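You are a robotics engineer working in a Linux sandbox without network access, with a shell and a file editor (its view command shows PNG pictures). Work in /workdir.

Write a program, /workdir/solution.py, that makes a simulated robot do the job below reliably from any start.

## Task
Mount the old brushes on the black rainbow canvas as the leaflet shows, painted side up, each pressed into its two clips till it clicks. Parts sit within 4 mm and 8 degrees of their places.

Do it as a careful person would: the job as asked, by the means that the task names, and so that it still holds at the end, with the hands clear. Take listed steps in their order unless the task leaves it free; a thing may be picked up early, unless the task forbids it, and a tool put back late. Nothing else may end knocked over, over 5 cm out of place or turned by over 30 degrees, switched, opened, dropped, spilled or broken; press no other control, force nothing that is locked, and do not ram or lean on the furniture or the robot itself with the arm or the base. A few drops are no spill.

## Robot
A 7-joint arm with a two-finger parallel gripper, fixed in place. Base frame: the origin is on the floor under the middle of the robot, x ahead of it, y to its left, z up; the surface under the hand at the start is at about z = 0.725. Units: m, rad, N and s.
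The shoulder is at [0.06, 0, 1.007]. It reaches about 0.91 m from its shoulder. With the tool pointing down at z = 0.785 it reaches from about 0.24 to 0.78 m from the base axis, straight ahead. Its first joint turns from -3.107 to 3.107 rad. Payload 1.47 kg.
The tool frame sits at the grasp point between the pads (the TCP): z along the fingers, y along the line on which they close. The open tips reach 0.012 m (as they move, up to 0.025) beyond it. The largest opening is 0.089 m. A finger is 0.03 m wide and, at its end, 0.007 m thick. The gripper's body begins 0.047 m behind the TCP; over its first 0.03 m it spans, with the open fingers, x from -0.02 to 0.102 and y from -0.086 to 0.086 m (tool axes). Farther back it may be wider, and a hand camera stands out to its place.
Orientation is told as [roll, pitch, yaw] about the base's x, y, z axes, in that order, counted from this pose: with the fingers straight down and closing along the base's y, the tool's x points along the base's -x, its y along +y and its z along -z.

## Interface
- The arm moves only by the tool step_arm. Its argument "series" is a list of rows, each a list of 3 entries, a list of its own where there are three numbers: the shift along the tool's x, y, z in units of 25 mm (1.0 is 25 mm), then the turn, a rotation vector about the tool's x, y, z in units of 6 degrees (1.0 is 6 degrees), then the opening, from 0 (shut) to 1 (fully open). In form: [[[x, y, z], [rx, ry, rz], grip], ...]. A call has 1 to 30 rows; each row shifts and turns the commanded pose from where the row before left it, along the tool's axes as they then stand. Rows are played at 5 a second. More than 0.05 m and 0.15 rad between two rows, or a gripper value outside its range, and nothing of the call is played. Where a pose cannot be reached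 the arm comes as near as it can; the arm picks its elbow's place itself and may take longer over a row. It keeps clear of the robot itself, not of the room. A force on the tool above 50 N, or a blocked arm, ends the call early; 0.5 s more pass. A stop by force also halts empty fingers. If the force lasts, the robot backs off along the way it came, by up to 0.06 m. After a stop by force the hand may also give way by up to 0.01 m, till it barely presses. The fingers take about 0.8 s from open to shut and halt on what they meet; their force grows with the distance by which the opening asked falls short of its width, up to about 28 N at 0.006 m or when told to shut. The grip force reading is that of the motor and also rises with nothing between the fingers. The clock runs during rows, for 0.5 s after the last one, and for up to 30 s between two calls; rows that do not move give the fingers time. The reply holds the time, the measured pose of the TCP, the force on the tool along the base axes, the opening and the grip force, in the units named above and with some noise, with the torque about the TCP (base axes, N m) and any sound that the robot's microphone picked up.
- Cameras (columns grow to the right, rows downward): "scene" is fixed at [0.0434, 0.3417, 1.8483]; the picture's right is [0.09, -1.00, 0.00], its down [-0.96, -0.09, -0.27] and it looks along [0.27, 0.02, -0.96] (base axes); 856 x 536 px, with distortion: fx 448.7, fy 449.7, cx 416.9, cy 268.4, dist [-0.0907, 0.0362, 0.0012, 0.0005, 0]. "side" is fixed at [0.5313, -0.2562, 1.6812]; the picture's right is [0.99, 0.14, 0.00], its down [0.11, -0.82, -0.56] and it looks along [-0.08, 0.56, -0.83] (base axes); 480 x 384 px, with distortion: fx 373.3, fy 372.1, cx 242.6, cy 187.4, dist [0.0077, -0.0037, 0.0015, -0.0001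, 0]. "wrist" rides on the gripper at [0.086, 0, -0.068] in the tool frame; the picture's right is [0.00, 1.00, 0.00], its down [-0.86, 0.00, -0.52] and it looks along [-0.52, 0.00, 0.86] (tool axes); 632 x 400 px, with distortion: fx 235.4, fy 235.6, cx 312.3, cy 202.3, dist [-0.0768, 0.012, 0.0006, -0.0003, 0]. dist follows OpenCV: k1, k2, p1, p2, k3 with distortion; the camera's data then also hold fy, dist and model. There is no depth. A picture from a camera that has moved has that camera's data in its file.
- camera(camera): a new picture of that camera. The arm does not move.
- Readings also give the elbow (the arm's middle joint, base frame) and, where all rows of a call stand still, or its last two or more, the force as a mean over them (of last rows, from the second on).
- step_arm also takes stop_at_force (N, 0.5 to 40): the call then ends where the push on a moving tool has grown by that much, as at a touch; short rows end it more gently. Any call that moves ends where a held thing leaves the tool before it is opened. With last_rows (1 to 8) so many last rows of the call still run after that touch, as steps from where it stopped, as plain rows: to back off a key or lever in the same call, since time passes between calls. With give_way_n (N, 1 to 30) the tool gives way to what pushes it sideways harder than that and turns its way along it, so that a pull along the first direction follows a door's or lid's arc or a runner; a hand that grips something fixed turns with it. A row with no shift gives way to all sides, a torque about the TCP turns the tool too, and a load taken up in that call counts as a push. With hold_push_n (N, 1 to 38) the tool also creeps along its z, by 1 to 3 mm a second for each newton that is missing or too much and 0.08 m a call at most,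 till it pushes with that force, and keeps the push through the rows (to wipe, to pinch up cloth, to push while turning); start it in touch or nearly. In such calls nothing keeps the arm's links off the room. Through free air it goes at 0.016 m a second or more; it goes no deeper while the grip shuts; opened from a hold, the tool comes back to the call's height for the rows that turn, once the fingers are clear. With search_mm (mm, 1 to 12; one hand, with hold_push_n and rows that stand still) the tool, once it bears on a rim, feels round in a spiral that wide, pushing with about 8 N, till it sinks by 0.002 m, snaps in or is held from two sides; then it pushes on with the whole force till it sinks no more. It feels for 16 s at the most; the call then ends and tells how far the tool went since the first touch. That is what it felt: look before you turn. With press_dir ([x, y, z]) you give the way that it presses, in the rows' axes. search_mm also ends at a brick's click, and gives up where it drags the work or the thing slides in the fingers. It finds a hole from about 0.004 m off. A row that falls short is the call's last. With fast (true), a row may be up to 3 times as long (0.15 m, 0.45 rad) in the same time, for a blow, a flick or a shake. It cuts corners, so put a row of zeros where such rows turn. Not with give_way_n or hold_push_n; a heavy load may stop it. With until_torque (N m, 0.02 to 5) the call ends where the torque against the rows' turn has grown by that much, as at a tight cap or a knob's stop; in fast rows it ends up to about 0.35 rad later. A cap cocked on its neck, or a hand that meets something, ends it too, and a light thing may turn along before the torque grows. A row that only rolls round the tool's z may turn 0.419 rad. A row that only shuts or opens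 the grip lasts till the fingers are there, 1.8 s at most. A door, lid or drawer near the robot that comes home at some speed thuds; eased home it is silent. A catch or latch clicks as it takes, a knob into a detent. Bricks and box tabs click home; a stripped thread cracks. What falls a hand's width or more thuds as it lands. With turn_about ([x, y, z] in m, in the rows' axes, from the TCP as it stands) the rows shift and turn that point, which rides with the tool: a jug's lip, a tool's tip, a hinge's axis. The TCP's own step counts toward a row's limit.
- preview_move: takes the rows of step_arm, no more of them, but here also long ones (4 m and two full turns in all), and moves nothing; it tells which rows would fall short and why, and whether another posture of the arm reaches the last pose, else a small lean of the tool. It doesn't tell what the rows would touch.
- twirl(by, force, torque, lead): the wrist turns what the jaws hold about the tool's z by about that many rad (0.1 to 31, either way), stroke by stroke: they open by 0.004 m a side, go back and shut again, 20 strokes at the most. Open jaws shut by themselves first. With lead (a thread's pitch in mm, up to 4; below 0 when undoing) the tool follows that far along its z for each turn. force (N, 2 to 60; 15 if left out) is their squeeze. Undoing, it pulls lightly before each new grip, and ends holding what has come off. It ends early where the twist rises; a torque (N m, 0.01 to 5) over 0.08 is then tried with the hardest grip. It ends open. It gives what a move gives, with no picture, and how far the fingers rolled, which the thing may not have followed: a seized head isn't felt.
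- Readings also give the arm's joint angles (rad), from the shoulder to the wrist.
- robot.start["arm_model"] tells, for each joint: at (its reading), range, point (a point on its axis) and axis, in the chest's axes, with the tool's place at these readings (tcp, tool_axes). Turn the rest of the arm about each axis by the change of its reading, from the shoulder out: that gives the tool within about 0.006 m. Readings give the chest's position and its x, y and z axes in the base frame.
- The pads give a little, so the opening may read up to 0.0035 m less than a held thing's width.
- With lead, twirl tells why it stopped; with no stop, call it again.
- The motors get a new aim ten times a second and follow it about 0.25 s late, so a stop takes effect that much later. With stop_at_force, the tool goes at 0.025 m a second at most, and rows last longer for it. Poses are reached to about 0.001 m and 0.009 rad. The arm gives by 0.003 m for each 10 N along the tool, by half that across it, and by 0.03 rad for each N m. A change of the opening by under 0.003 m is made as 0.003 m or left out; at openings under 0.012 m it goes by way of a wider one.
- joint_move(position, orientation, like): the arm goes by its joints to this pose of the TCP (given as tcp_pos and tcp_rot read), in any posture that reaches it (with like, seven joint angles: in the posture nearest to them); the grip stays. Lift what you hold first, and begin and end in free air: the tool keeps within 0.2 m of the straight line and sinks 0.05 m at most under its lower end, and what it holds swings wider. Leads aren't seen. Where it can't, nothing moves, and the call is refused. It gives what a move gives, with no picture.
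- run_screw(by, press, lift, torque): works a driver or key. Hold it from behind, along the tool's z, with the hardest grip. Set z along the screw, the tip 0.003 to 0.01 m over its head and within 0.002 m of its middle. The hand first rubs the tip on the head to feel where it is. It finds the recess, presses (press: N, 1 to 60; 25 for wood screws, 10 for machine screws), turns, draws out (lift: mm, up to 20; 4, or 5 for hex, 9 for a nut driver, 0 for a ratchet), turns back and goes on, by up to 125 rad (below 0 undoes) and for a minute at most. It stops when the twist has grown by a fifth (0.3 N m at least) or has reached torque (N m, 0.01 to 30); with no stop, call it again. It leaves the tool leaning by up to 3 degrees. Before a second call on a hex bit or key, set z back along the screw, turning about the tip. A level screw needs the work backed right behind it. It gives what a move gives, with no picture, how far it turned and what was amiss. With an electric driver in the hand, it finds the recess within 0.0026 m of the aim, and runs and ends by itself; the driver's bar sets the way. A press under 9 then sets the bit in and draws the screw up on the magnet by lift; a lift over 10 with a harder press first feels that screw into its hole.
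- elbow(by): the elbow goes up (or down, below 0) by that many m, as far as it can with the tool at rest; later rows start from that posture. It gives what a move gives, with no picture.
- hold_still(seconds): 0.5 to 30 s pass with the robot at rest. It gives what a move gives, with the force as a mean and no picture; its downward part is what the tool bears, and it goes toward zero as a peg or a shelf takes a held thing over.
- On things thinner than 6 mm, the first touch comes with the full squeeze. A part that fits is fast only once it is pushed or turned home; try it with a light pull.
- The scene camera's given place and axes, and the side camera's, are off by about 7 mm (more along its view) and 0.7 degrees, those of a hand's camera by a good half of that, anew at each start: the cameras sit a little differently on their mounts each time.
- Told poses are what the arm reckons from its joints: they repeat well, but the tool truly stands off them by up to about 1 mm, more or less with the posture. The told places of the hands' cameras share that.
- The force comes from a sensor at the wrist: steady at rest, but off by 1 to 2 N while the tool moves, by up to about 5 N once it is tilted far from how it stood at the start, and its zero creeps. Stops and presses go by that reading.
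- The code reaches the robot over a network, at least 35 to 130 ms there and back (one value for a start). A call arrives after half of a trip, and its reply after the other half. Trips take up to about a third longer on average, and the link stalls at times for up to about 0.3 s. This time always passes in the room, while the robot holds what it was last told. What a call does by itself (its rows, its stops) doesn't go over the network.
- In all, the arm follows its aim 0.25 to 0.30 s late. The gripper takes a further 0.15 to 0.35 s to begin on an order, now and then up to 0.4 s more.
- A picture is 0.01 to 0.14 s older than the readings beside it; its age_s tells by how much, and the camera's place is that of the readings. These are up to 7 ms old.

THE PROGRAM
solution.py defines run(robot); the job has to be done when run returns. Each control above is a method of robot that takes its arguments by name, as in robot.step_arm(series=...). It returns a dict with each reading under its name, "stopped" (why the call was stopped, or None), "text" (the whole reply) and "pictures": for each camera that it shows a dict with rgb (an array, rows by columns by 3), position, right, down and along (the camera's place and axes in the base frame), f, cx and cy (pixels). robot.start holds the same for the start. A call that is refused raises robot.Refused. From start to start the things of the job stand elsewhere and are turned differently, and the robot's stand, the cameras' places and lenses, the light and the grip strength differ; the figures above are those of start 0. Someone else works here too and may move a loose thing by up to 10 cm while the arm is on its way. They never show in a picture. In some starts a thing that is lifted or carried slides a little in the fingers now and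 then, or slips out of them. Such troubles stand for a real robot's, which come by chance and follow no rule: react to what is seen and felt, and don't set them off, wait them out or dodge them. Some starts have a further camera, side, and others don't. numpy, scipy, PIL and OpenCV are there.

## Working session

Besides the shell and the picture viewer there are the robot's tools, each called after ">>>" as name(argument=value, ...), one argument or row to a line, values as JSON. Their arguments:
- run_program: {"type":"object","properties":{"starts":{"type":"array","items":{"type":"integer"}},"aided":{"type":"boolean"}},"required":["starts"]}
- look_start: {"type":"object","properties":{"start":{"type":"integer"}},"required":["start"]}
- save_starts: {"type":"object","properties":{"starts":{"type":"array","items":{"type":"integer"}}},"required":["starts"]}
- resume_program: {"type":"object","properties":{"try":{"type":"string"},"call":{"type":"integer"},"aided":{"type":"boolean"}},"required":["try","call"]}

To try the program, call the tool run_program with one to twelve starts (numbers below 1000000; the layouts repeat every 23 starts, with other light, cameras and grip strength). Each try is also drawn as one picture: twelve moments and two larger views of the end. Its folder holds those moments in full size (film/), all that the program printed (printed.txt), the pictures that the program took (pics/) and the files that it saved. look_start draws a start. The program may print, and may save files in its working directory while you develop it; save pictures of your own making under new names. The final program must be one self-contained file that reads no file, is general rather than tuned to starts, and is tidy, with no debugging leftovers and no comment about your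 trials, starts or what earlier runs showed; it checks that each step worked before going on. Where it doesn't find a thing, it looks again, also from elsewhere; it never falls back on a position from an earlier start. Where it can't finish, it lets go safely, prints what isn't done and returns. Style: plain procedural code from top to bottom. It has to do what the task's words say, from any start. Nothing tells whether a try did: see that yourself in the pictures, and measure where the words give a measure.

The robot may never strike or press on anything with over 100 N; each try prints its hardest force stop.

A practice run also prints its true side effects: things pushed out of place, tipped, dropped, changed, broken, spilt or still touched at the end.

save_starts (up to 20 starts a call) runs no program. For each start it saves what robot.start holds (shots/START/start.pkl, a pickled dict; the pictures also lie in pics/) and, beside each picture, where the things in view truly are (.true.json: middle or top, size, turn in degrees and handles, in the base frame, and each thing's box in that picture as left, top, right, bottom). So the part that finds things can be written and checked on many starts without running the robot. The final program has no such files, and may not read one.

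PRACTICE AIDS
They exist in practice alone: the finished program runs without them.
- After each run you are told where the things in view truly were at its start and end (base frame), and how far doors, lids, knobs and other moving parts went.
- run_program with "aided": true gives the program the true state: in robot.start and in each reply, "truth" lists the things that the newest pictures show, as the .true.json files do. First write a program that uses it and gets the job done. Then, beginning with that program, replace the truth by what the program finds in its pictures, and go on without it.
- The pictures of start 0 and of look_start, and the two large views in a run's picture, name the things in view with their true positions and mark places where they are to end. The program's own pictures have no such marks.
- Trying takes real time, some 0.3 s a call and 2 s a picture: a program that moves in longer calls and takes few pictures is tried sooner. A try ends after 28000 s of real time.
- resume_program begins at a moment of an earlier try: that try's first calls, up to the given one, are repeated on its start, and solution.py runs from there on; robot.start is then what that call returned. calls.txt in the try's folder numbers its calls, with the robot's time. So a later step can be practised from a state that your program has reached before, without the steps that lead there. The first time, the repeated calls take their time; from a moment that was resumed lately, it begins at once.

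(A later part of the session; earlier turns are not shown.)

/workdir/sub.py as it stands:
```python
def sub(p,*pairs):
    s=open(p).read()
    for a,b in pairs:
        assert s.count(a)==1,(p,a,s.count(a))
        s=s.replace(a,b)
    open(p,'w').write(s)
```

```bash
cd /workdir && ls runs | tail -40; grep -n "def press" -A32 src/f_job.py; tail -c 300 src/e_brush.py; cat clean.py
```

```text
020_start24
020_start30
020_start33
020_start37
020_start38
020_start44
020_start45
020_start47
020_start53
020_start64
021_start100
021_start101
021_start102
021_start103
021_start104
021_start105
021_start106
021_start107
021_start108
021_start109
021_start110
021_start111
022_start112
022_start113
022_start114
022_start115
022_start116
022_start117
022_start118
022_start119
022_start120
022_start121
022_start122
023_start135
023_start136
023_start137
023_start138
024_start135
025_start135
026_start135
463:def press(lane):
464-    """Presses the brush down between its clips with the shut fingertips, until it clicks or clearly won't."""
465-    axes = tool_axes(S.canvas[2] + np.pi / 2)
466-    top = on_canvas(LANE_U[lane], CLIP_V[lane] - CLIP_GAP / 2, SEAT_HEIGHT + 0.001 + RADIUS + FINGER_END)
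467-    S.opening = 0.0
468-    if not travel(top + 0.02 * UP, axes):
469-        return
470-    free_force, aim = S.force, top + 0.002 * UP
471-    play(poses_between(S.aim, (aim, axes), 0.006) + [(aim, axes)] * 2)
472-    rest, push = S.force, np.zeros(3)
473-    touched_early = rest[2] >= free_force[2] + 2.5
474-    while not (S.clicked or touched_early) and push[2] < 41 and aim[2] > top[2] - 0.034 and S.place[2] > top[2] - 0.005:
475-        down = 0.005 if push[2] < 2 else 0.0025
476-        # The arm gives outward under load, so the aim is drawn inward as it sinks, and away from any side force.
477-        inward = 0.46 * min(down, max(top[2] - aim[2] + down, 0))
478-        aim = aim - down * UP - inward * level(outward(top)) + 0.0001 * push * [1, 1, 0]
479-        if not play([(aim, axes)], in_touch=True):
480-            break
481-        push, before = S.force - rest, push[2]
482-        if push[2] < 0.4 * before - 2:
483-            break
484-        DBG('  press', (aim - top) * 1000, (S.place - top) * 1000, push, S.clicked)
485-    play(poses_between(S.aim, (top + 0.002 * UP, axes), 0.008) + [(top + 0.03 * UP, axes)])
486-    DBG('pressed', S.clicked, push[2], rest - free_force)
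487-
488-
489-def seat(lane):
490-    """Sets the brush that lies in a lane right and presses it home. Tells whether it clicked."""
491-    corrections, presses, pressed = 0, 0, False
492-    while not S.clicked and presses < 3 and corrections < 6:
493-        state = inspect(lane, 0.015 if presses else 0.009)
494-        if state is None:
495-            return False
 for paint, glare, model in profiles:
        seen = np.clip(2 * paint / full - 0.4 + glare, 0, 1)
        errors = errors + np.min([np.abs(model - seen[8 + k:81 + k]).mean(1) + 0.001 * k * k for k in range(-7, 8)], 0) / 2
    return rolls[errors.argmin()], find_tip(strips, along), 1 - errors.min()
import re,ast
text=''.join(open('src/%s.py'%n).read() for n in 'a_head b_cam c_canvas d_arm e_brush f_job'.split())
text='\n'.join(l for l in text.split('\n') if not re.match(r'\s*(DBG|TAG)\(',l))
text=re.sub(r'\n{4,}','\n\n\n',text).rstrip()+'\n'
open('solution.py','w').write(text)
tree=ast.parse(text)
loads={n.id for n in ast.walk(tree) if isinstance(n,ast.Name) and isinstance(n.ctx,ast.Load)}
for n in tree.body:
    if isinstance(n,ast.FunctionDef):
        if n.name not in loads and n.name!='run': print('unused function',n.name)
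        st={x.id for x in ast.walk(n) if isinstance(x,ast.Name) and isinstance(x.ctx,ast.Store)}|{a.arg for a in n.args.args}
        ld={x.id for x in ast.walk(n) if isinstance(x,ast.Name) and isinstance(x.ctx,ast.Load)}
        if st-ld-{'_'}: print(n.name,'unused',st-ld-{'_'})
    if isinstance(n,ast.Assign):
        for x in ast.walk(n):
            if isinstance(x,ast.Name) and isinstance(x.ctx,ast.Store) and x.id not in loads: print('unused const',x.id)
import builtins
defs={x.id for x in ast.walk(tree) if isinstance(x,ast.Name) and isinstance(x.ctx,ast.Store)}|{x.name for x in ast.walk(tree) if isinstance(x,(ast.FunctionDef,ast.ClassDef,ast.ExceptHandler))}|{x.arg for x in ast.walk(tree) if isinstance(x,ast.arg)}|set(dir(builtins))|{'np','cv2','SimpleNamespace','least_squares','Rotation'}
print('undefined',loads-defs)
at=[(x.attr,type(x.ctx).__name__) for x in ast.walk(tree) if isinstance(x,ast.Attribute) and isinstance(x.value,ast.Name) and x.value.id=='S']
print('S set only',{a for a,c in at if c=='Store'}-{a for a,c in at if c=='Load'},'S never set',{a for a,c in at if c=='Load'}-{a for a,c in at if c=='Store'})
print(len(text.splitlines()),'lines; longest',max(map(len,text.splitlines())), 'over 130:',sum(len(l)>130 for l in text.splitlines()))
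```

```bash
cd /workdir && for d in runs/020_start*; do echo $d; grep -i "press" $d/dbg.txt | head -3; done | head -50
```

```text
runs/020_start24
[42 93]   press [-1.334 -0.354 -3.   ] [ 0.126 -0.128 -0.4  ] [-0.3  0.   6.2] False
[43 93]   press [-2.475 -0.65  -5.5  ] [ 0.126 -0.228 -0.5  ] [-0.9  0.7 10.1] False
[44 94]   press [-3.677 -0.875 -8.   ] [ 0.126 -0.128 -0.7  ] [-1.4 -0.1 15.9] False
runs/020_start30
[41 86]   press [-1.214 -0.656 -3.   ] [-0.685 -0.222 -0.4  ] [-0.9  0.   5.4] False
[42 87]   press [-2.316 -1.202 -5.5  ] [-0.485 -0.322 -0.5  ] [-1.6  0.5 10. ] False
[43 88]   press [-3.488 -1.698 -8.   ] [-0.485 -0.122 -0.6  ] [-1.2  0.2 13.3] False
runs/020_start33
[42 88]   press [-0.598 -1.244 -3.   ] [ 0.519 -0.54  -0.6  ] [-0.2  0.2  4.6] False
[43 88]   press [-1.116 -2.26  -5.5  ] [ 0.519 -0.54  -0.7  ] [-0.6 -0.1  8.8] False
[44 89]   press [-1.674 -3.307 -8.   ] [ 0.519 -0.54  -0.8  ] [-0.1  0.  11.9] False
runs/020_start37
[42 88]   press [-1.294 -0.479 -3.   ] [-0.032 -0.178 -0.2  ] [-0.2  0.   5.3] False
[43 89]   press [-2.393 -0.879 -5.5  ] [-0.032 -0.178 -0.3  ] [-0.6 -0.1 10.6] False
[44 90]   press [-3.531 -1.288 -8.   ] [-0.032 -0.178 -0.4  ] [-0.7  0.1 14.4] False
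runs/020_start38
[42 83]   press [-0.515 -1.28  -3.   ] [-0.016 -0.602 -0.5  ] [-0.3  0.8  4.2] False
[43 84]   press [-0.974 -2.267 -5.5  ] [ 0.084 -0.502 -0.7  ] [-0.4 -0.8  8.5] False
[44 85]   press [-1.444 -3.414 -8.   ] [-0.016 -0.402 -0.8  ] [-0.2 -0.4 11.7] False
runs/020_start44
[42 86]   press [-1.195 -0.691 -3.   ] [-0.172 -0.343 -0.2  ] [-0.6 -0.1  5.9] False
[43 87]   press [-2.25  -1.277 -5.5  ] [-0.172 -0.243 -0.3  ] [ 0.2 -0.7  9.1] False
[44 88]   press [-3.226 -1.922 -8.   ] [-0.272 -0.243 -0.4  ] [-0.1 -0.7 12.5] False
runs/020_start45
[47 90]   press [-1.204 -0.675 -3.   ] [-0.152 -0.354 -0.4  ] [-0.4 -0.7  6.8] False
[48 91]   press [-2.247 -1.308 -5.5  ] [-0.152 -0.054 -1.   ] [-1.   0.4  9.8] True
[49 92] pressed True 9.8 [0.1 0.  0. ]
runs/020_start47
[43 91]   press [-1.332 -0.362 -3.   ] [-0.13  -0.047 -0.4  ] [-0.2  0.   5.2] False
[44 92]   press [-2.461 -0.664 -5.5  ] [-0.13  -0.147 -0.5  ] [-0.6  0.9  9.9] False
[45 92]   press [-3.631 -0.876 -8.   ] [-0.23  -0.247 -0.6  ] [-0.7  0.4 14. ] False
runs/020_start53
[42 88]   press [-1.211 -0.662 -3.   ] [ 0.211 -0.183  0.3  ] [-0.3  0.5  6.4] False
[43 89]   press [-2.25  -1.163 -5.5  ] [ 0.311 -0.083  0.2  ] [-0.2  0.  11.1] False
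[44 90]   press [-3.279 -1.715 -8.   ] [0.211 0.017 0.1  ] [ 0.1  0.  14.6] False
runs/020_start64
[42 86]   press [-1.064 -0.879 -3.   ] [-0.121 -0.137  0.   ] [-0.7 -0.5  5.7] False
[43 87]   press [-2.021 -1.661 -5.5  ] [-0.121 -0.137 -0.1  ] [-0.2 -0.6  8.9] False
[44 88]   press [-2.928 -2.453 -8.   ] [-0.121 -0.237 -0.2  ] [-0.7  0.3 12.3] False
```

```bash
cd /workdir && for d in runs/0{17,18,19,20,24}_start*; do [ -f $d/dbg.txt ] && echo $d $(grep "pressed" $d/dbg.txt | awk '{print substr($4,1,1) $5}' | tr '\n' ' '); done
```

```text
runs/017_start20 T4.6 T27.5 T4.2 T17.7 T13.6 F42.2 T21.6 T3.8 T26.1 T2.8 T11.3 T15.9 T16.2 T24.4 T26.0
runs/017_start23 T23.6 T17.2 T21.6 T13.9 T23.5 T3.3 T22.3 T14.3 T26.5 F41.3 T14.7 T17.6 T30.0 T18.1 T29.0
runs/017_start24 T20.6 T2.8 T8.7 T4.1 T18.6 T13.0 T18.6 T21.3 T22.1 T17.2 T25.3 T23.1 T12.1
runs/017_start26 T19.7 T16.0 T4.7 T12.6 T17.1 T17.0 T22.3 T14.4 T4.7 T10.9 T25.6 T18.3 T4.6 T24.9
runs/017_start27 T26.5 T22.4 T21.4 T22.2 T26.8 T18.2 T17.8 T13.5 T16.9 T25.5 T23.0 T21.4 T15.9 T11.2
runs/017_start28 T25.4 T25.1 T21.2 T19.0 T16.9 T23.6 T23.1 T19.7 T25.4 T24.3 T18.1 T23.8 T19.4 T3.4
runs/017_start29 T12.5 T21.4 T3.7 T18.9 T28.5 T26.3 T12.6 T26.3 T17.2 T18.3 T17.6 T22.5 T11.3 T2.2
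runs/017_start30 T16.6 T25.0 T20.4
runs/017_start31 T6.1 T15.8 T25.9 T21.9 T15.5 T23.1 T17.8 T22.1 T31.3 F42.7 T29.1 T32.8 T23.2 T23.6 T17.3
runs/017_start32 T20.6 T16.8 T19.0 T29.2 T21.6 T17.1 T19.0 T22.3 T25.0 T22.5 T18.4 T19.1 T27.0 T24.8
runs/017_start33 T28.3 T24.6
runs/017_start41 T19.9 T16.2 T12.5 T28.3 T14.1 T26.9 T19.6 T5.4 F46.0 F0.1 T17.0 T7.7 T11.9 T3.6
runs/018_start24
runs/018_start30
runs/018_start33
runs/018_start37
runs/018_start38
runs/018_start41
runs/018_start44
runs/018_start45
runs/019_start33 T28.0 T20.0 T21.0 T2.8 T28.4 T19.8 T2.5 T15.5 T23.9
runs/019_start41 T24.6 T2.6 T2.9 T28.1 T11.8 T25.7 T17.0 T20.9 T17.7 T27.7 T3.8 T3.5 T11.3 T4.4
runs/020_start24 T18.7 T14.4 T4.6 T13.0 T19.7 T15.0 T19.7 T17.6 T26.7 T16.4 T26.6 T22.7 T10.1 T16.2
runs/020_start30 T18.4 T27.2 T19.4 T26.9 T12.9 T20.4 T18.3 T13.1 T18.8 T19.6 T19.9 T19.8 T25.7 T23.2
runs/020_start33 T29.0 T20.4 T24.4 T12.3 T30.5 T20.8 T17.0 T15.1 T23.9 T19.1 T13.6 T2.5 T24.8 T14.5
runs/020_start37 T22.8 T19.4 T3.9 T15.6 T12.8 T12.3 T21.7 T17.7 T12.7 T23.7 T28.6 T19.1 T16.9 T11.9
runs/020_start38 T13.7 T27.5 T22.9 T13.6 T25.2 T20.3 T27.4 T23.0 T15.9 T10.6 T18.8 T22.4 T2.7 T15.6
runs/020_start44 T23.9 T20.2 T16.5 T23.3 T19.4 T18.4 T21.6 T13.6 T24.6 T20.6 T19.8 T18.7 T20.8 T3.3
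runs/020_start45 T9.8 T15.4 T17.0 T21.9 T18.8 T18.4 T12.8 T3.6 T14.8 T27.4 T27.6 T18.8 T5.2 T22.3
runs/020_start47 T17.9 T3.3 T17.4 T18.2 T26.5 T15.4 T16.5 T23.1 T3.9 T26.6 T14.8 T21.1 T12.5 T15.2
runs/020_start53 T26.4 T5.1 T20.9 T19.7 T16.3 T26.1 T15.4 T23.6 T25.7 T21.6 T14.4 T19.7 T17.1 T22.4
runs/020_start64 T17.4 T14.1 T20.0 T13.3 T23.1 T16.0 T21.8 T26.8 T17.5 T4.6 T5.0 T5.3 T14.9 T24.1
runs/024_start135 T17.5 T27.4 T12.2 T18.0 T20.9 T29.8 T27.4 T27.8 T29.8 F44.1 T18.9 T20.7 T20.3 F42.4 T17.0
```

```bash
cd /workdir && python - <<'E'
from sub import sub
sub('src/f_job.py',("down = 0.005 if push[2] < 2 else 0.0025","down = 0.005 if push[2] < 2 else 0.0025 if push[2] < 33 else 0.0012"))
t=open('src/e_brush.py').read().rstrip()+"\n\n\n"
open('src/e_brush.py','w').write(t)
E
python clean.py && grep -n -B3 -A1 "^# -----" solution.py && python -c "import ast;ast.parse(open('/workdir/solution.py').read())" && cp solution.py solution_027.py && rm -rf src_027 && cp -r src src_027
```

```text
undefined set()
S set only set() S never set set()
1410 lines; longest 125 over 130: 0
65-    return np.arctan2(a[1], a[0])
66-
67-
68:# ---------------------------------------------------------------- cameras
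69-
--
121-    return i + np.clip(0.5 * (a - c) / np.minimum(a - 2 * b + c, -1e-9), -1, 1), b
122-
123-
124:# ---------------------------------------------------------------- canvas
125-
--
255-    return shares[5] >= max(0.5, *shares)
256-
257-
258:# ---------------------------------------------------------------- leaflet and room
259-
--
299-    return np.min([leaflet_gap(points), 0.4 - v, np.maximum(0.31 - v, 0.262 - height), np.maximum(u + 0.61, -0.08 - v)], 0)
300-
301-
302:# ---------------------------------------------------------------- arm
303-
--
515-    return look()
516-
517-
518:# ---------------------------------------------------------------- seeing brushes
519-
--
853-    return rolls[errors.argmin()], find_tip(strips, along), 1 - errors.min()
854-
855-
856:# ---------------------------------------------------------------- getting to know the table
857-
--
957-    raise GiveUp("The canvas is no longer to be found on the table.")
958-
959-
960:# ---------------------------------------------------------------- taking a brush
961-
--
1170-    return S.held is not None
1171-
1172-
1173:# ---------------------------------------------------------------- mounting a brush
1174-
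```

>>> run_program(
  starts=[139,140,141,142,143,144,145,146,147,148,149,158],
)

```text
start 139: the program ran to its end; ended at 560 s after 402 calls; force stops 0; side effects: none; picture: runs/027_start139/film.png
truly, at the start (base frame, m): black rainbow canvas middle [0.439, -0.074, 0.744], turned -91.0 degrees; flat green brush middle [0.255, 0.123, 0.731], turned -4.0 degrees; pointed green brush middle [0.446, 0.278, 0.749], turned 3.0 degrees; flat yellow brush middle [0.308, 0.272, 0.749], turned 3.0 degrees; pointed yellow brush middle [0.401, -0.431, 0.749], turned -173.0 degrees; pointed orange brush middle [0.657, -0.441, 0.74], turned -130.0 degrees; flat orange brush middle [0.538, 0.287, 0.749], turned 3.0 degrees; flat red brush middle [0.597, 0.312, 0.749], turned 18.0 degrees; pointed red brush middle [0.4, 0.274, 0.749], turned 3.0 degrees; flat pink brush middle [0.538, -0.418, 0.749], turned -173.0 degrees; pointed pink brush middle [0.309, -0.442, 0.749], turned -173.0 degrees; pointed purple brush middle [0.276, -0.41, 0.731], turned -175.0 degrees; flat purple brush middle [0.447, -0.432, 0.749], turned -173.0 degrees; pointed blue brush middle [0.67, 0.262, 0.731], turned 173.0 degrees; flat blue brush middle [0.355, -0.441, 0.749], turned -173.0 degrees; brush rest middle [0.446, 0.283, 0.735], turned -87.0 degrees
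truly, at the end (base frame, m): black rainbow canvas middle [0.445, -0.075, 0.744], turned -90.0 degrees; flat green brush middle [0.444, 0.1, 0.757], turned -90.0 degrees; pointed green brush middle [0.441, 0.073, 0.757], turned -90.0 degrees; flat yellow brush middle [0.44, 0.046, 0.757], turned -90.0 degrees; pointed yellow brush middle [0.428, 0.019, 0.757], turned -90.0 degrees; pointed orange brush middle [0.435, -0.008, 0.757], turned -90.0 degrees; flat orange brush middle [0.438, -0.035, 0.757], turned -90.0 degrees; flat red brush middle [0.444, -0.062, 0.757], turned -90.0 degrees; pointed red brush middle [0.44, -0.089, 0.757], turned -90.0 degrees; flat pink brush middle [0.434, -0.116, 0.757], turned -90.0 degrees; pointed pink brush middle [0.434, -0.143, 0.757], turned -90.0 degrees; pointed purple brush middle [0.45, -0.17, 0.757], turned -90.0 degrees; flat purple brush middle [0.439, -0.197, 0.757], turned -90.0 degrees; pointed blue brush middle [0.445, -0.224, 0.757], turned -90.0 degrees; flat blue brush middle [0.437, -0.251, 0.757], turned -90.0 degrees; brush picture leaflet middle [0.693, -0.093, 0.858], turned -90.0 degrees

start 140: the program ran to its end; ended at 611 s after 436 calls; force stops 0; side effects: none; picture: runs/027_start140/film.png
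truly, at the start (base frame, m): black rainbow canvas middle [0.445, -0.113, 0.744], turned -86.0 degrees; flat green brush middle [0.331, 0.23, 0.749], turned 3.0 degrees; pointed green brush middle [0.42, 0.24, 0.749], turned 3.0 degrees; flat yellow brush middle [0.285, 0.224, 0.749], turned 3.0 degrees; pointed yellow brush middle [0.469, -0.481, 0.749], turned -172.0 degrees; pointed orange brush middle [0.652, -0.462, 0.749], turned -172.0 degrees; flat orange brush middle [0.638, 0.273, 0.731], turned -168.0 degrees; flat red brush middle [0.26, 0.002, 0.731], turned 172.0 degrees; pointed red brush middle [0.502, 0.261, 0.749], turned 2.0 degrees; flat pink brush middle [0.607, -0.466, 0.749], turned -172.0 degrees; pointed pink brush middle [0.252, -0.362, 0.731], turned -174.0 degrees; pointed purple brush middle [0.689, -0.48, 0.731], turned 13.0 degrees; flat purple brush middle [0.516, -0.481, 0.749], turned -172.0 degrees; pointed blue brush middle [0.561, 0.242, 0.749], turned 3.0 degrees; flat blue brush middle [0.424, -0.49, 0.749], turned -172.0 degrees; brush picture leaflet middle [0.711, -0.083, 0.858], turned -92.0 degrees
truly, at the end (base frame, m): black rainbow canvas middle [0.443, -0.113, 0.744], turned -86.0 degrees; flat green brush middle [0.43, 0.062, 0.757], turned -86.0 degrees; pointed green brush middle [0.428, 0.035, 0.757], turned -86.0 degrees; flat yellow brush middle [0.429, 0.008, 0.757], turned -86.0 degrees; pointed yellow brush middle [0.419, -0.02, 0.757], turned -86.0 degrees; pointed orange brush middle [0.428, -0.047, 0.757], turned -86.0 degrees; flat orange brush middle [0.433, -0.073, 0.757], turned -86.0 degrees; flat red brush middle [0.441, -0.1, 0.757], turned -85.0 degrees; pointed red brush middle [0.439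, -0.127, 0.757], turned -86.0 degrees; flat pink brush middle [0.435, -0.154, 0.757], turned -86.0 degrees; pointed pink brush middle [0.437, -0.181, 0.757], turned -86.0 degrees; pointed purple brush middle [0.454, -0.207, 0.757], turned -86.0 degrees; flat purple brush middle [0.445, -0.235, 0.757], turned -86.0 degrees; pointed blue brush middle [0.452, -0.261, 0.757], turned -86.0 degrees; flat blue brush middle [0.446, -0.289, 0.757], turned -86.0 degrees; brush picture leaflet middle [0.711, -0.083, 0.858], turned -92.0 degrees

start 141: the program ran to its end; ended at 1244 s after 818 calls; force stops 0; side effects: none; picture: runs/027_start141/film.png
truly, at the start (base frame, m): black rainbow canvas middle [0.318, 0.376, 0.744], turned -45.0 degrees; flat green brush middle [-0.01, 0.572, 0.749], turned 34.0 degrees; pointed green brush middle [0.101, 0.64, 0.749], turned 34.0 degrees; flat yellow brush middle [0.118, 0.336, 0.731], turned -127.0 degrees; pointed yellow brush middle [0.541, 0.089, 0.75], turned 48.0 degrees; pointed orange brush middle [0.679, 0.199, 0.749], turned -135.0 degrees; flat orange brush middle [0.143, 0.673, 0.749], turned 34.0 degrees; flat red brush middle [0.203, 0.738, 0.731], turned -143.0 degrees; pointed red brush middle [0.031, 0.592, 0.749], turned 34.0 degrees; flat pink brush middle [0.645, 0.168, 0.749], turned -135.0 degrees; pointed pink brush middle [0.52, 0.034, 0.75], turned 52.0 degrees; pointed purple brush middle [0.619, 0.128, 0.749], turned -135.0 degrees; flat purple brush middle [0.581, 0.101, 0.749], turned -135.0 degrees; pointed blue brush middle [0.181, 0.699, 0.749], turned 34.0 degrees; flat blue brush middle [0.397, 0.044, 0.731], turned 42.0 degrees; brush picture leaflet middle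 [0.542, 0.521, 0.858], turned -47.0 degrees
truly, at the end (base frame, m): black rainbow canvas middle [0.326, 0.374, 0.744], turned -44.0 degrees; flat green brush middle [0.2, 0.496, 0.757], turned -44.0 degrees; pointed green brush middle [0.217, 0.474, 0.757], turned -44.0 degrees; flat yellow brush middle [0.235, 0.455, 0.757], turned -44.0 degrees; pointed yellow brush middle [0.247, 0.428, 0.757], turned -44.0 degrees; pointed orange brush middle [0.27, 0.413, 0.757], turned -44.0 degrees; flat orange brush middle [0.292, 0.397, 0.757], turned -44.0 degrees; flat red brush middle [0.316, 0.383, 0.757], turned -44.0 degrees; pointed red brush middle [0.332, 0.361, 0.757], turned -44.0 degrees; flat pink brush middle [0.347, 0.337, 0.757], turned -44.0 degrees; pointed pink brush middle [0.367, 0.319, 0.757], turned -44.0 degrees; pointed purple brush middle [0.397, 0.311, 0.757], turned -44.0 degrees; flat purple brush middle [0.409, 0.284, 0.757], turned -44.0 degrees; pointed blue brush middle [0.431, 0.269, 0.757], turned -44.0 degrees; flat blue brush middle [0.445, 0.245, 0.757], turned -44.0 degrees; brush picture leaflet middle [0.542, 0.521, 0.858], turned -47.0 degrees

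start 142: the program ran to its end; ended at 1021 s after 593 calls; force stops 0; side effects: none; picture: runs/027_start142/film.png
truly, at the start (base frame, m): black rainbow canvas middle [0.432, 0.256, 0.744], turned -47.0 degrees; flat green brush middle [0.138, 0.458, 0.749], turned 45.0 degrees; pointed green brush middle [0.206, 0.52, 0.749], turned 45.0 degrees; flat yellow brush middle [0.062, 0.451, 0.745], turned 44.0 degrees; pointed yellow brush middle [0.639, -0.011, 0.749], turned -139.0 degrees; pointed orange brush middle [0.782, 0.106, 0.749], turned -139.0 degrees; flat orange brush middle [0.269, 0.587, 0.749], turned 45.0 degrees; flat red brush middle [0.238, 0.553, 0.749], turned 45.0 degrees; pointed red brush middle [0.175, 0.486, 0.749], turned 45.0 degrees; flat pink brush middle [0.856, 0.144, 0.731], turned -150.0 degrees; pointed pink brush middle [0.535, -0.09, 0.731], turned 33.0 degrees; pointed purple brush middle [0.718, 0.039, 0.749], turned -139.0 degrees; flat purple brush middle [0.678, 0.015, 0.749], turned -139.0 degrees; pointed blue brush middle [0.328, 0.709, 0.731], turned -65.0 degrees; flat blue brush middle [0.64, -0.082, 0.746], turned 44.0 degrees; brush picture leaflet middle [0.599, 0.463, 0.858], turned -44.0 degrees
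truly, at the end (base frame, m): black rainbow canvas middle [0.436, 0.26, 0.744], turned -47.0 degrees; flat green brush middle [0.316, 0.389, 0.757], turned -47.0 degrees; pointed green brush middle [0.332, 0.366, 0.757], turned -47.0 degrees; flat yellow brush middle [0.349, 0.346, 0.757], turned -47.0 degrees; pointed yellow brush middle [0.359, 0.318, 0.757], turned -47.0 degrees; pointed orange brush middle [0.383, 0.303, 0.757], turned -47.0 degrees; flat orange brush middle [0.403, 0.285, 0.757], turned -47.0 degrees; flat red brush middle [0.426, 0.27, 0.757], turned -47.0 degrees; pointed red brush middle [0.442, 0.247, 0.757], turned -47.0 degrees; flat pink brush middle [0.882, 0.221, 0.731], turned -157.0 degrees; pointed pink brush middle [0.474, 0.203, 0.757], turned -47.0 degrees; pointed purple brush middle [0.503, 0.194, 0.757], turned -47.0 degrees; flat purple brush middle [0.514, 0.167, 0.757], turned -47.0 degrees; pointed blue brush middle [0.536, 0.151, 0.757], turned -46.0 degrees; flat blue brush middle [0.549, 0.125, 0.757], turned -47.0 degrees; brush picture leaflet middle [0.599, 0.463, 0.858], turned -44.0 degrees
Not done: the flat pink brush is not in its clips.

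start 143: the program ran to its end; ended at 606 s after 416 calls; force stops 0; side effects: none; picture: runs/027_start143/film.png
truly, at the start (base frame, m): black rainbow canvas middle [0.491, 0.041, 0.744], turned -91.0 degrees; flat green brush middle [0.379, 0.424, 0.749], turned -4.0 degrees; pointed green brush middle [0.47, 0.412, 0.749], turned -4.0 degrees; flat yellow brush middle [0.333, 0.424, 0.749], turned -4.0 degrees; pointed yellow brush middle [0.435, -0.317, 0.749], turned -173.0 degrees; pointed orange brush middle [0.618, -0.298, 0.749], turned -173.0 degrees; flat orange brush middle [0.715, 0.381, 0.731], turned 6.0 degrees; flat red brush middle [0.518, 0.429, 0.749], turned -12.0 degrees; pointed red brush middle [0.424, 0.414, 0.749], turned -4.0 degrees; flat pink brush middle [0.691, -0.335, 0.731], turned -163.0 degrees; pointed pink brush middle [0.344, -0.328, 0.749], turned -173.0 degrees; pointed purple brush middle [0.547, -0.311, 0.749], turned 24.0 degrees; flat purple brush middle [0.481, -0.317, 0.749], turned -173.0 degrees; pointed blue brush middle [0.608, 0.406, 0.749], turned -4.0 degrees; flat blue brush middle [0.311, -0.395, 0.731], turned -167.0 degrees; brush rest middle [0.482, -0.323, 0.735], turned -83.0 degrees
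truly, at the end (base frame, m): black rainbow canvas middle [0.5, 0.033, 0.744], turned -91.0 degrees; flat green brush middle [0.503, 0.209, 0.757], turned -91.0 degrees; pointed green brush middle [0.499, 0.182, 0.757], turned -91.0 degrees; flat yellow brush middle [0.497, 0.155, 0.757], turned -91.0 degrees; pointed yellow brush middle [0.485, 0.128, 0.757], turned -91.0 degrees; pointed orange brush middle [0.491, 0.101, 0.757], turned -91.0 degrees; flat orange brush middle [0.493, 0.074, 0.757], turned -91.0 degrees; flat red brush middle [0.499, 0.047, 0.757], turned -91.0 degrees; pointed red brush middle [0.495, 0.02, 0.757], turned -91.0 degrees; flat pink brush middle [0.488, -0.007, 0.757], turned -91.0 degrees; pointed pink brush middle [0.487, -0.034, 0.757], turned -91.0 degrees; pointed purple brush middle [0.502, -0.061, 0.757], turned -91.0 degrees; flat purple brush middle [0.491, -0.088, 0.757], turned -91.0 degrees; pointed blue brush middle [0.496, -0.115, 0.757], turned -91.0 degrees; flat blue brush middle [0.487, -0.142, 0.757], turned -91.0 degrees; brush picture leaflet middle [0.763, 0.0, 0.858], turned -88.0 degrees

start 144: the program ran to its end; ended at 571 s after 412 calls; force stops 0; side effects: none; picture: runs/027_start144/film.png
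truly, at the start (base frame, m): black rainbow canvas middle [0.435, -0.115, 0.744], turned -90.0 degrees; flat green brush middle [0.341, 0.297, 0.749], turned -14.0 degrees; pointed green brush middle [0.429, 0.271, 0.749], turned -14.0 degrees; flat yellow brush middle [0.287, 0.394, 0.74], turned 4.0 degrees; pointed yellow brush middle [0.273, -0.3, 0.731], turned -2.0 degrees; pointed orange brush middle [0.629, -0.469, 0.731], turned -169.0 degrees; flat orange brush middle [0.52, 0.253, 0.749], turned -14.0 degrees; flat red brush middle [0.474, 0.261, 0.749], turned -14.0 degrees; pointed red brush middle [0.384, 0.28, 0.749], turned -14.0 degrees; flat pink brush middle [0.528, -0.456, 0.749], turned 179.0 degrees; pointed pink brush middle [0.286, -0.513, 0.744], turned -16.0 degrees; pointed purple brush middle [0.482, -0.465, 0.749], turned 179.0 degrees; flat purple brush middle [0.436, -0.457, 0.749], turned 179.0 degrees; pointed blue brush middle [0.647, 0.288, 0.731], turned 40.0 degrees; flat blue brush middle [0.344, -0.452, 0.749], turned 179.0 degrees; brush rest middle [0.436, -0.462, 0.735], turned -91.0 degrees
truly, at the end (base frame, m): black rainbow canvas middle [0.438, -0.109, 0.744], turned -90.0 degrees; flat green brush middle [0.437, 0.066, 0.757], turned -89.0 degrees; pointed green brush middle [0.433, 0.039, 0.757], turned -90.0 degrees; flat yellow brush middle [0.433, 0.012, 0.757], turned -90.0 degrees; pointed yellow brush middle [0.421, -0.015, 0.757], turned -89.0 degrees; pointed orange brush middle [0.428, -0.042, 0.757], turned -90.0 degrees; flat orange brush middle [0.431, -0.069, 0.757], turned -89.0 degrees; flat red brush middle [0.438, -0.096, 0.757], turned -89.0 degrees; pointed red brush middle [0.434, -0.123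, 0.757], turned -90.0 degrees; flat pink brush middle [0.427, -0.15, 0.757], turned -89.0 degrees; pointed pink brush middle [0.428, -0.177, 0.757], turned -89.0 degrees; pointed purple brush middle [0.443, -0.204, 0.757], turned -90.0 degrees; flat purple brush middle [0.433, -0.231, 0.757], turned -90.0 degrees; pointed blue brush middle [0.438, -0.258, 0.757], turned -89.0 degrees; flat blue brush middle [0.43, -0.285, 0.757], turned -90.0 degrees; brush picture leaflet middle [0.713, -0.1, 0.858], turned -92.0 degrees

start 145: the program ran to its end; ended at 663 s after 453 calls; force stops 0; side effects: none; picture: runs/027_start145/film.png
truly, at the start (base frame, m): black rainbow canvas middle [0.423, 0.035, 0.744], turned -97.0 degrees; flat green brush middle [0.261, 0.39, 0.731], turned 2.0 degrees; pointed green brush middle [0.44, 0.365, 0.749], turned 0.0 degrees; flat yellow brush middle [0.302, 0.366, 0.749], turned 0.0 degrees; pointed yellow brush middle [0.387, -0.291, 0.749], turned 175.0 degrees; pointed orange brush middle [0.561, -0.351, 0.748], turned -176.0 degrees; flat orange brush middle [0.641, 0.406, 0.731], turned -171.0 degrees; flat red brush middle [0.485, 0.433, 0.743], turned -172.0 degrees; pointed red brush middle [0.36, 0.461, 0.74], turned 168.0 degrees; flat pink brush middle [0.621, -0.323, 0.731], turned 180.0 degrees; pointed pink brush middle [0.283, -0.314, 0.748], turned 14.0 degrees; pointed purple brush middle [0.478, -0.312, 0.749], turned 175.0 degrees; flat purple brush middle [0.433, -0.301, 0.749], turned 175.0 degrees; pointed blue brush middle [0.578, 0.369, 0.749], turned 0.0 degrees; flat blue brush middle [0.341, -0.291, 0.749], turned 175.0 degrees; brush rest middle [0.44, 0.37, 0.735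], turned -90.0 degrees
truly, at the end (base frame, m): black rainbow canvas middle [0.431, 0.033, 0.744], turned -96.0 degrees; flat green brush middle [0.451, 0.207, 0.757], turned -97.0 degrees; pointed green brush middle [0.445, 0.181, 0.757], turned -96.0 degrees; flat yellow brush middle [0.44, 0.154, 0.757], turned -96.0 degrees; pointed yellow brush middle [0.426, 0.129, 0.757], turned -96.0 degrees; pointed orange brush middle [0.429, 0.101, 0.757], turned -97.0 degrees; flat orange brush middle [0.429, 0.074, 0.757], turned -97.0 degrees; flat red brush middle [0.432, 0.046, 0.757], turned -96.0 degrees; pointed red brush middle [0.425, 0.02, 0.757], turned -97.0 degrees; flat pink brush middle [0.416, -0.006, 0.757], turned -96.0 degrees; pointed pink brush middle [0.413, -0.033, 0.757], turned -97.0 degrees; pointed purple brush middle [0.425, -0.062, 0.757], turned -96.0 degrees; flat purple brush middle [0.411, -0.087, 0.757], turned -97.0 degrees; pointed blue brush middle [0.413, -0.115, 0.757], turned -97.0 degrees; flat blue brush middle [0.402, -0.141, 0.757], turned -97.0 degrees; brush picture leaflet middle [0.708, 0.015, 0.858], turned -87.0 degrees

start 146: the program ran to its end; ended at 749 s after 505 calls; force stops 0; side effects: none; picture: runs/027_start146/film.png
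truly, at the start (base frame, m): black rainbow canvas middle [0.397, 0.232, 0.744], turned -45.0 degrees; flat green brush middle [0.26, 0.687, 0.731], turned -137.0 degrees; pointed green brush middle [0.185, 0.492, 0.749], turned 52.0 degrees; flat yellow brush middle [0.099, 0.384, 0.749], turned 52.0 degrees; pointed yellow brush middle [0.644, -0.02, 0.749], turned -138.0 degrees; pointed orange brush middle [0.822, 0.172, 0.731], turned -133.0 degrees; flat orange brush middle [0.239, 0.567, 0.749], turned 52.0 degrees; flat red brush middle [0.213, 0.529, 0.749], turned 52.0 degrees; pointed red brush middle [0.158, 0.455, 0.749], turned 52.0 degrees; flat pink brush middle [0.748, 0.07, 0.749], turned -138.0 degrees; pointed pink brush middle [0.581, -0.147, 0.731], turned -113.0 degrees; pointed purple brush middle [0.79, 0.156, 0.731], turned -132.0 degrees; flat purple brush middle [0.682, 0.006, 0.749], turned -138.0 degrees; pointed blue brush middle [0.267, 0.603, 0.749], turned 52.0 degrees; flat blue brush middle [0.612, -0.054, 0.749], turned -138.0 degrees; brush picture leaflet middle [0.588, 0.437, 0.858], turned -49.0 degrees
truly, at the end (base frame, m): black rainbow canvas middle [0.399, 0.236, 0.744], turned -45.0 degrees; flat green brush middle [0.275, 0.361, 0.757], turned -45.0 degrees; pointed green brush middle [0.292, 0.34, 0.757], turned -45.0 degrees; flat yellow brush middle [0.31, 0.319, 0.757], turned -45.0 degrees; pointed yellow brush middle [0.32, 0.292, 0.757], turned -45.0 degrees; pointed orange brush middle [0.344, 0.277, 0.757], turned -45.0 degrees; flat orange brush middle [0.365, 0.26, 0.757], turned -45.0 degrees; flat red brush middle [0.389, 0.245, 0.757], turned -45.0 degrees; pointed red brush middle [0.405, 0.223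, 0.757], turned -46.0 degrees; flat pink brush middle [0.419, 0.199, 0.757], turned -46.0 degrees; pointed pink brush middle [0.438, 0.18, 0.757], turned -45.0 degrees; pointed purple brush middle [0.468, 0.172, 0.757], turned -45.0 degrees; flat purple brush middle [0.479, 0.145, 0.757], turned -46.0 degrees; pointed blue brush middle [0.502, 0.129, 0.757], turned -45.0 degrees; flat blue brush middle [0.515, 0.105, 0.757], turned -45.0 degrees; brush picture leaflet middle [0.588, 0.437, 0.858], turned -49.0 degrees

start 147: the program ran to its end; ended at 995 s after 608 calls; force stops 0; side effects: none; picture: runs/027_start147/film.png
truly, at the start (base frame, m): black rainbow canvas middle [0.435, -0.115, 0.744], turned -90.0 degrees; flat green brush middle [0.339, 0.253, 0.749], turned -2.0 degrees; pointed green brush middle [0.431, 0.245, 0.749], turned -2.0 degrees; flat yellow brush middle [0.264, 0.266, 0.731], turned 177.0 degrees; pointed yellow brush middle [0.45, -0.445, 0.75], turned 175.0 degrees; pointed orange brush middle [0.674, -0.527, 0.731], turned 157.0 degrees; flat orange brush middle [0.523, 0.246, 0.749], turned -2.0 degrees; flat red brush middle [0.654, 0.239, 0.731], turned -22.0 degrees; pointed red brush middle [0.474, 0.288, 0.747], turned 0.0 degrees; flat pink brush middle [0.587, -0.488, 0.749], turned 171.0 degrees; pointed pink brush middle [0.36, -0.447, 0.749], turned 171.0 degrees; pointed purple brush middle [0.54, -0.491, 0.749], turned 171.0 degrees; flat purple brush middle [0.495, -0.476, 0.749], turned 171.0 degrees; pointed blue brush middle [0.569, 0.245, 0.749], turned -2.0 degrees; flat blue brush middle [0.405, -0.459, 0.749], turned 171.0 degrees; brush picture leaflet middle [0.712, -0.156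, 0.858], turned -88.0 degrees
truly, at the end (base frame, m): black rainbow canvas middle [0.441, -0.121, 0.744], turned -89.0 degrees; flat green brush middle [0.439, 0.055, 0.757], turned -89.0 degrees; pointed green brush middle [0.437, 0.028, 0.757], turned 91.0 degrees; flat yellow brush middle [0.435, 0.001, 0.757], turned -89.0 degrees; pointed yellow brush middle [0.423, -0.026, 0.757], turned -89.0 degrees; pointed orange brush middle [0.43, -0.053, 0.757], turned -89.0 degrees; flat orange brush middle [0.433, -0.08, 0.757], turned -90.0 degrees; flat red brush middle [0.44, -0.107, 0.757], turned -89.0 degrees; pointed red brush middle [0.436, -0.134, 0.757], turned -89.0 degrees; flat pink brush middle [0.43, -0.161, 0.757], turned -89.0 degrees; pointed pink brush middle [0.43, -0.188, 0.757], turned -90.0 degrees; pointed purple brush middle [0.446, -0.215, 0.757], turned -89.0 degrees; flat purple brush middle [0.435, -0.242, 0.757], turned -90.0 degrees; pointed blue brush middle [0.441, -0.269, 0.757], turned -89.0 degrees; flat blue brush middle [0.433, -0.296, 0.757], turned -89.0 degrees; brush picture leaflet middle [0.712, -0.156, 0.858], turned -88.0 degrees
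Not done: the pointed green brush is not in its clips.

start 148: the program ran to its end; ended at 630 s after 429 calls; force stops 0; side effects: none; picture: runs/027_start148/film.png
truly, at the start (base frame, m): black rainbow canvas middle [0.39, 0.297, 0.744], turned -42.0 degrees; flat green brush middle [0.08, 0.467, 0.749], turned 65.0 degrees; pointed green brush middle [0.123, 0.548, 0.749], turned 65.0 degrees; flat yellow brush middle [0.063, 0.423, 0.749], turned 65.0 degrees; pointed yellow brush middle [0.786, 0.082, 0.74], turned 45.0 degrees; pointed orange brush middle [0.801, 0.204, 0.731], turned 67.0 degrees; flat orange brush middle [0.159, 0.633, 0.749], turned 65.0 degrees; flat red brush middle [0.142, 0.59, 0.749], turned 65.0 degrees; pointed red brush middle [0.105, 0.505, 0.749], turned 65.0 degrees; flat pink brush middle [0.691, 0.123, 0.749], turned -134.0 degrees; pointed pink brush middle [0.529, -0.04, 0.749], turned -134.0 degrees; pointed purple brush middle [0.667, 0.083, 0.749], turned -134.0 degrees; flat purple brush middle [0.423, 0.007, 0.731], turned -139.0 degrees; pointed blue brush middle [0.288, 0.654, 0.731], turned -134.0 degrees; flat blue brush middle [0.564, -0.01, 0.749], turned -134.0 degrees; brush rest middle [0.119, 0.55, 0.735], turned -25.0 degrees
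truly, at the end (base frame, m): black rainbow canvas middle [0.402, 0.299, 0.744], turned -42.0 degrees; flat green brush middle [0.273, 0.418, 0.757], turned -42.0 degrees; pointed green brush middle [0.29, 0.397, 0.757], turned -42.0 degrees; flat yellow brush middle [0.309, 0.378, 0.757], turned -42.0 degrees; pointed yellow brush middle [0.321, 0.351, 0.757], turned -42.0 degrees; pointed orange brush middle [0.346, 0.337, 0.757], turned -42.0 degrees; flat orange brush middle [0.368, 0.321, 0.757], turned -42.0 degrees; flat red brush middle [0.392, 0.308, 0.757], turned -42.0 degrees; pointed red brush middle [0.409, 0.287, 0.757], turned -42.0 degrees; flat pink brush middle [0.425, 0.263, 0.757], turned -42.0 degrees; pointed pink brush middle [0.445, 0.245, 0.757], turned -42.0 degrees; pointed purple brush middle [0.475, 0.238, 0.757], turned -42.0 degrees; flat purple brush middle [0.488, 0.212, 0.757], turned -43.0 degrees; pointed blue brush middle [0.511, 0.198, 0.757], turned -42.0 degrees; flat blue brush middle [0.525, 0.174, 0.757], turned -42.0 degrees; brush picture leaflet middle [0.59, 0.498, 0.858], turned -45.0 degrees

start 149: the program ran to its end; ended at 631 s after 429 calls; force stops 0; side effects: none; picture: runs/027_start149/film.png
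truly, at the start (base frame, m): black rainbow canvas middle [0.379, 0.373, 0.744], turned -44.0 degrees; flat green brush middle [-0.011, 0.59, 0.74], turned 50.0 degrees; pointed green brush middle [0.152, 0.632, 0.749], turned 47.0 degrees; flat yellow brush middle [0.061, 0.44, 0.731], turned 43.0 degrees; pointed yellow brush middle [0.574, 0.12, 0.749], turned -140.0 degrees; pointed orange brush middle [0.718, 0.234, 0.749], turned -140.0 degrees; flat orange brush middle [0.212, 0.702, 0.749], turned 47.0 degrees; flat red brush middle [0.183, 0.666, 0.749], turned 47.0 degrees; pointed red brush middle [0.1, 0.585, 0.749], turned -141.0 degrees; flat pink brush middle [0.791, 0.27, 0.731], turned -157.0 degrees; pointed pink brush middle [0.555, -0.019, 0.741], turned -150.0 degrees; pointed purple brush middle [0.653, 0.169, 0.749], turned -140.0 degrees; flat purple brush middle [0.613, 0.145, 0.749], turned -140.0 degrees; pointed blue brush middle [0.243, 0.736, 0.749], turned 47.0 degrees; flat blue brush middle [0.541, 0.088, 0.749], turned -140.0 degrees; brush rest middle [0.149, 0.635, 0.735], turned -43.0 degrees
truly, at the end (base frame, m): black rainbow canvas middle [0.386, 0.381, 0.744], turned -43.0 degrees; flat green brush middle [0.258, 0.501, 0.757], turned -43.0 degrees; pointed green brush middle [0.275, 0.48, 0.757], turned -43.0 degrees; flat yellow brush middle [0.294, 0.461, 0.757], turned -43.0 degrees; pointed yellow brush middle [0.305, 0.433, 0.757], turned -43.0 degrees; pointed orange brush middle [0.329, 0.42, 0.757], turned -43.0 degrees; flat orange brush middle [0.351, 0.404, 0.757], turned -43.0 degrees; flat red brush middle [0.375, 0.39, 0.757], turned -43.0 degrees; pointed red brush middle [0.392, 0.368, 0.757],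 turned -43.0 degrees; flat pink brush middle [0.407, 0.345, 0.757], turned -43.0 degrees; pointed pink brush middle [0.427, 0.327, 0.757], turned -43.0 degrees; pointed purple brush middle [0.458, 0.319, 0.757], turned -43.0 degrees; flat purple brush middle [0.47, 0.293, 0.757], turned -43.0 degrees; pointed blue brush middle [0.493, 0.278, 0.757], turned -43.0 degrees; flat blue brush middle [0.507, 0.254, 0.757], turned -43.0 degrees; brush picture leaflet middle [0.561, 0.574, 0.858], turned -44.0 degrees

start 158: the program ran to its end; ended at 629 s after 462 calls; force stops 0; side effects: none; picture: runs/027_start158/film.png
truly, at the start (base frame, m): black rainbow canvas middle [0.45, -0.112, 0.744], turned -90.0 degrees; flat green brush middle [0.331, 0.27, 0.749], turned -3.0 degrees; pointed green brush middle [0.429, 0.341, 0.742], turned 3.0 degrees; flat yellow brush middle [0.285, 0.269, 0.749], turned -3.0 degrees; pointed yellow brush middle [0.451, -0.46, 0.749], turned -178.0 degrees; pointed orange brush middle [0.635, -0.46, 0.749], turned -178.0 degrees; flat orange brush middle [0.515, 0.258, 0.749], turned -3.0 degrees; flat red brush middle [0.469, 0.258, 0.749], turned -3.0 degrees; pointed red brush middle [0.638, 0.274, 0.731], turned -36.0 degrees; flat pink brush middle [0.587, -0.45, 0.75], turned -169.0 degrees; pointed pink brush middle [0.314, -0.518, 0.731], turned 8.0 degrees; pointed purple brush middle [0.543, -0.471, 0.749], turned -178.0 degrees; flat purple brush middle [0.497, -0.465, 0.749], turned -178.0 degrees; pointed blue brush middle [0.561, 0.256, 0.749], turned -3.0 degrees; flat blue brush middle [0.405, -0.466, 0.749], turned -178.0 degrees; brush picture leaflet middle [0.714, -0.094, 0.858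], turned -89.0 degrees
truly, at the end (base frame, m): black rainbow canvas middle [0.453, -0.109, 0.744], turned -89.0 degrees; flat green brush middle [0.45, 0.067, 0.757], turned -89.0 degrees; pointed green brush middle [0.447, 0.039, 0.757], turned -89.0 degrees; flat yellow brush middle [0.446, 0.012, 0.757], turned -89.0 degrees; pointed yellow brush middle [0.435, -0.015, 0.757], turned -89.0 degrees; pointed orange brush middle [0.442, -0.042, 0.757], turned -89.0 degrees; flat orange brush middle [0.445, -0.069, 0.757], turned -89.0 degrees; flat red brush middle [0.452, -0.095, 0.757], turned -89.0 degrees; pointed red brush middle [0.448, -0.123, 0.757], turned -89.0 degrees; flat pink brush middle [0.442, -0.15, 0.757], turned -89.0 degrees; pointed pink brush middle [0.443, -0.177, 0.757], turned -89.0 degrees; pointed purple brush middle [0.459, -0.203, 0.757], turned -89.0 degrees; flat purple brush middle [0.448, -0.231, 0.757], turned -89.0 degrees; pointed blue brush middle [0.454, -0.257, 0.757], turned -89.0 degrees; flat blue brush middle [0.446, -0.285, 0.757], turned -89.0 degrees; brush picture leaflet middle [0.714, -0.094, 0.858], turned -89.0 degrees
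```

```bash
cd /workdir; cat picl.py; cat rp.py; ls runs/027_start142 | head; head -30 runs/027_start142/calls.txt
```

```text
import sys,glob,json,numpy as np,cv2
d=sys.argv[1]
calls=[l.split() for l in open(d+'/calls.txt') if l.strip().endswith('camera')]
fs=sorted(glob.glob(d+'/pics/*.png'),key=lambda f:int(f.split('/')[-1].split('_')[0]))
fs=fs[len(fs)-len(calls):]
if len(sys.argv)==4:
    for c,f in zip(calls,fs):
        p=json.load(open(f[:-3]+'json'))['position']
        if float(sys.argv[2])<=float(c[1])<=float(sys.argv[3]) and p[2]<0.96: print(c[0]+'@'+c[1][:-2],'(%.2f %.2f %.2f)'%tuple(p),end=' | ')
else:
    want=sys.argv[2].split(',');T=[]
    for c,f in zip(calls,fs):
        if c[0] in want:
            im=cv2.resize(cv2.imread(f),None,fx=0.72,fy=0.72,interpolation=cv2.INTER_AREA);cv2.putText(im,c[0]+' '+c[1]+'s',(4,18),0,0.6,(0,0,255),2);T.append(im)
    while len(T)%3:T.append(0*T[0])
    cv2.imwrite('/tmp/m1.png',np.vstack([np.hstack(T[i:i+3]) for i in range(0,len(T),3)]))
import sys,glob,json,numpy as np,cv2
from solution import *
np.set_printoptions(precision=1,suppress=True,linewidth=200)
def views_of(d):
    calls=[l.split() for l in open(d+'/calls.txt') if l.strip().endswith('camera')]
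    fs=sorted(glob.glob(d+'/pics/*.png'),key=lambda f:int(f.split('/')[-1].split('_')[0]));fs=fs[len(fs)-len(calls):]
    def get(f,op=0.0):
        p=json.load(open(f[:-3]+'json'));p['rgb']=cv2.imread(f)[...,::-1].copy();return make_view(p,True,op)
    S.mount=np.zeros(6)
    sv=[get(f,o) for f,o in zip(fs[1:8],[0.016]+[s[5] for s in SURVEY])]
    c=fit_canvas(sv[:1],spot_canvas(sv[0])[0],[0.024,0.016,0.01])[0]
    S.canvas,share=fit_canvas(sv,c,[0.022,0.016,0.01,0.006,0.003,0.003],True);S.room=S.canvas
    return {int(c[0]):(lambda f=f:get(f)) for c,f in zip(calls,fs)},share
if __name__=='__main__':
    V,share=views_of('runs/023_start135');print(share);T=[]
    for c in (447,460,474,487,514,527,607,629,642,655,682,748,770,783,801,814,827,840):
        vs=[V[c](),V[c+2]()]
        S.canvas,share=fit_canvas(vs,S.canvas,(0.016,0.01,0.005,0.003),free_lanes=[13])
        r,s,m=read_lane(vs,12);print(c,'roll %.1f short %.1f match %.2f share %.2f'%(np.degrees(r),s*1000,m,share))
        b=lane_brush(12);row=[]
        for v in vs:
            sight=in_canvas(eye(v)[0])-in_canvas(b.tip);sl=np.arctan2(sight[0],sight[2]);side=np.cos(sl)*canvas_axes()[0]-np.sin(sl)*UP
            row.append(sample(v,grid(b.tip,np.outer(np.arange(-30,31)*0.00025,side),-np.outer(np.arange(-0.016,0.05,0.00025),b.axis)))[0])
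        im=np.clip(np.hstack(row)*1.8,0,255).astype(np.uint8)[...,::-1].copy();y=int((s+0.016)/0.00025)
        cv2.line(im,(0,y),(12,y),(0,0,255));cv2.line(im,(110,64),(122,64),(0,255,0));cv2.putText(im,str(c),(2,255),0,0.4,(0,255,255));T.append(im)
    cv2.imwrite('/tmp/m1.png',np.vstack([np.hstack(T[:9]),np.hstack(T[9:])]))
calls.txt
film
film.png
pics
printed.txt
solution.py
1 2.6 s step_arm
2 7.7 s step_arm
3 9.0 s step_arm
4 9.1 s camera
5 12.4 s step_arm
6 12.6 s camera
7 16.4 s step_arm
8 16.5 s camera
9 19.6 s step_arm
10 19.8 s camera
11 21.8 s step_arm
12 22.0 s camera
13 26.6 s step_arm
14 26.7 s camera
15 28.8 s step_arm
16 28.9 s camera
17 32.0 s step_arm
18 32.1 s camera
19 52.0 s step_arm
20 53.7 s joint_move
21 57.6 s step_arm
22 57.7 s camera
23 59.5 s step_arm
24 59.8 s camera
25 62.1 s step_arm
26 64.9 s step_arm
27 66.2 s step_arm
28 66.3 s camera
29 67.8 s step_arm
30 71.5 s step_arm
```

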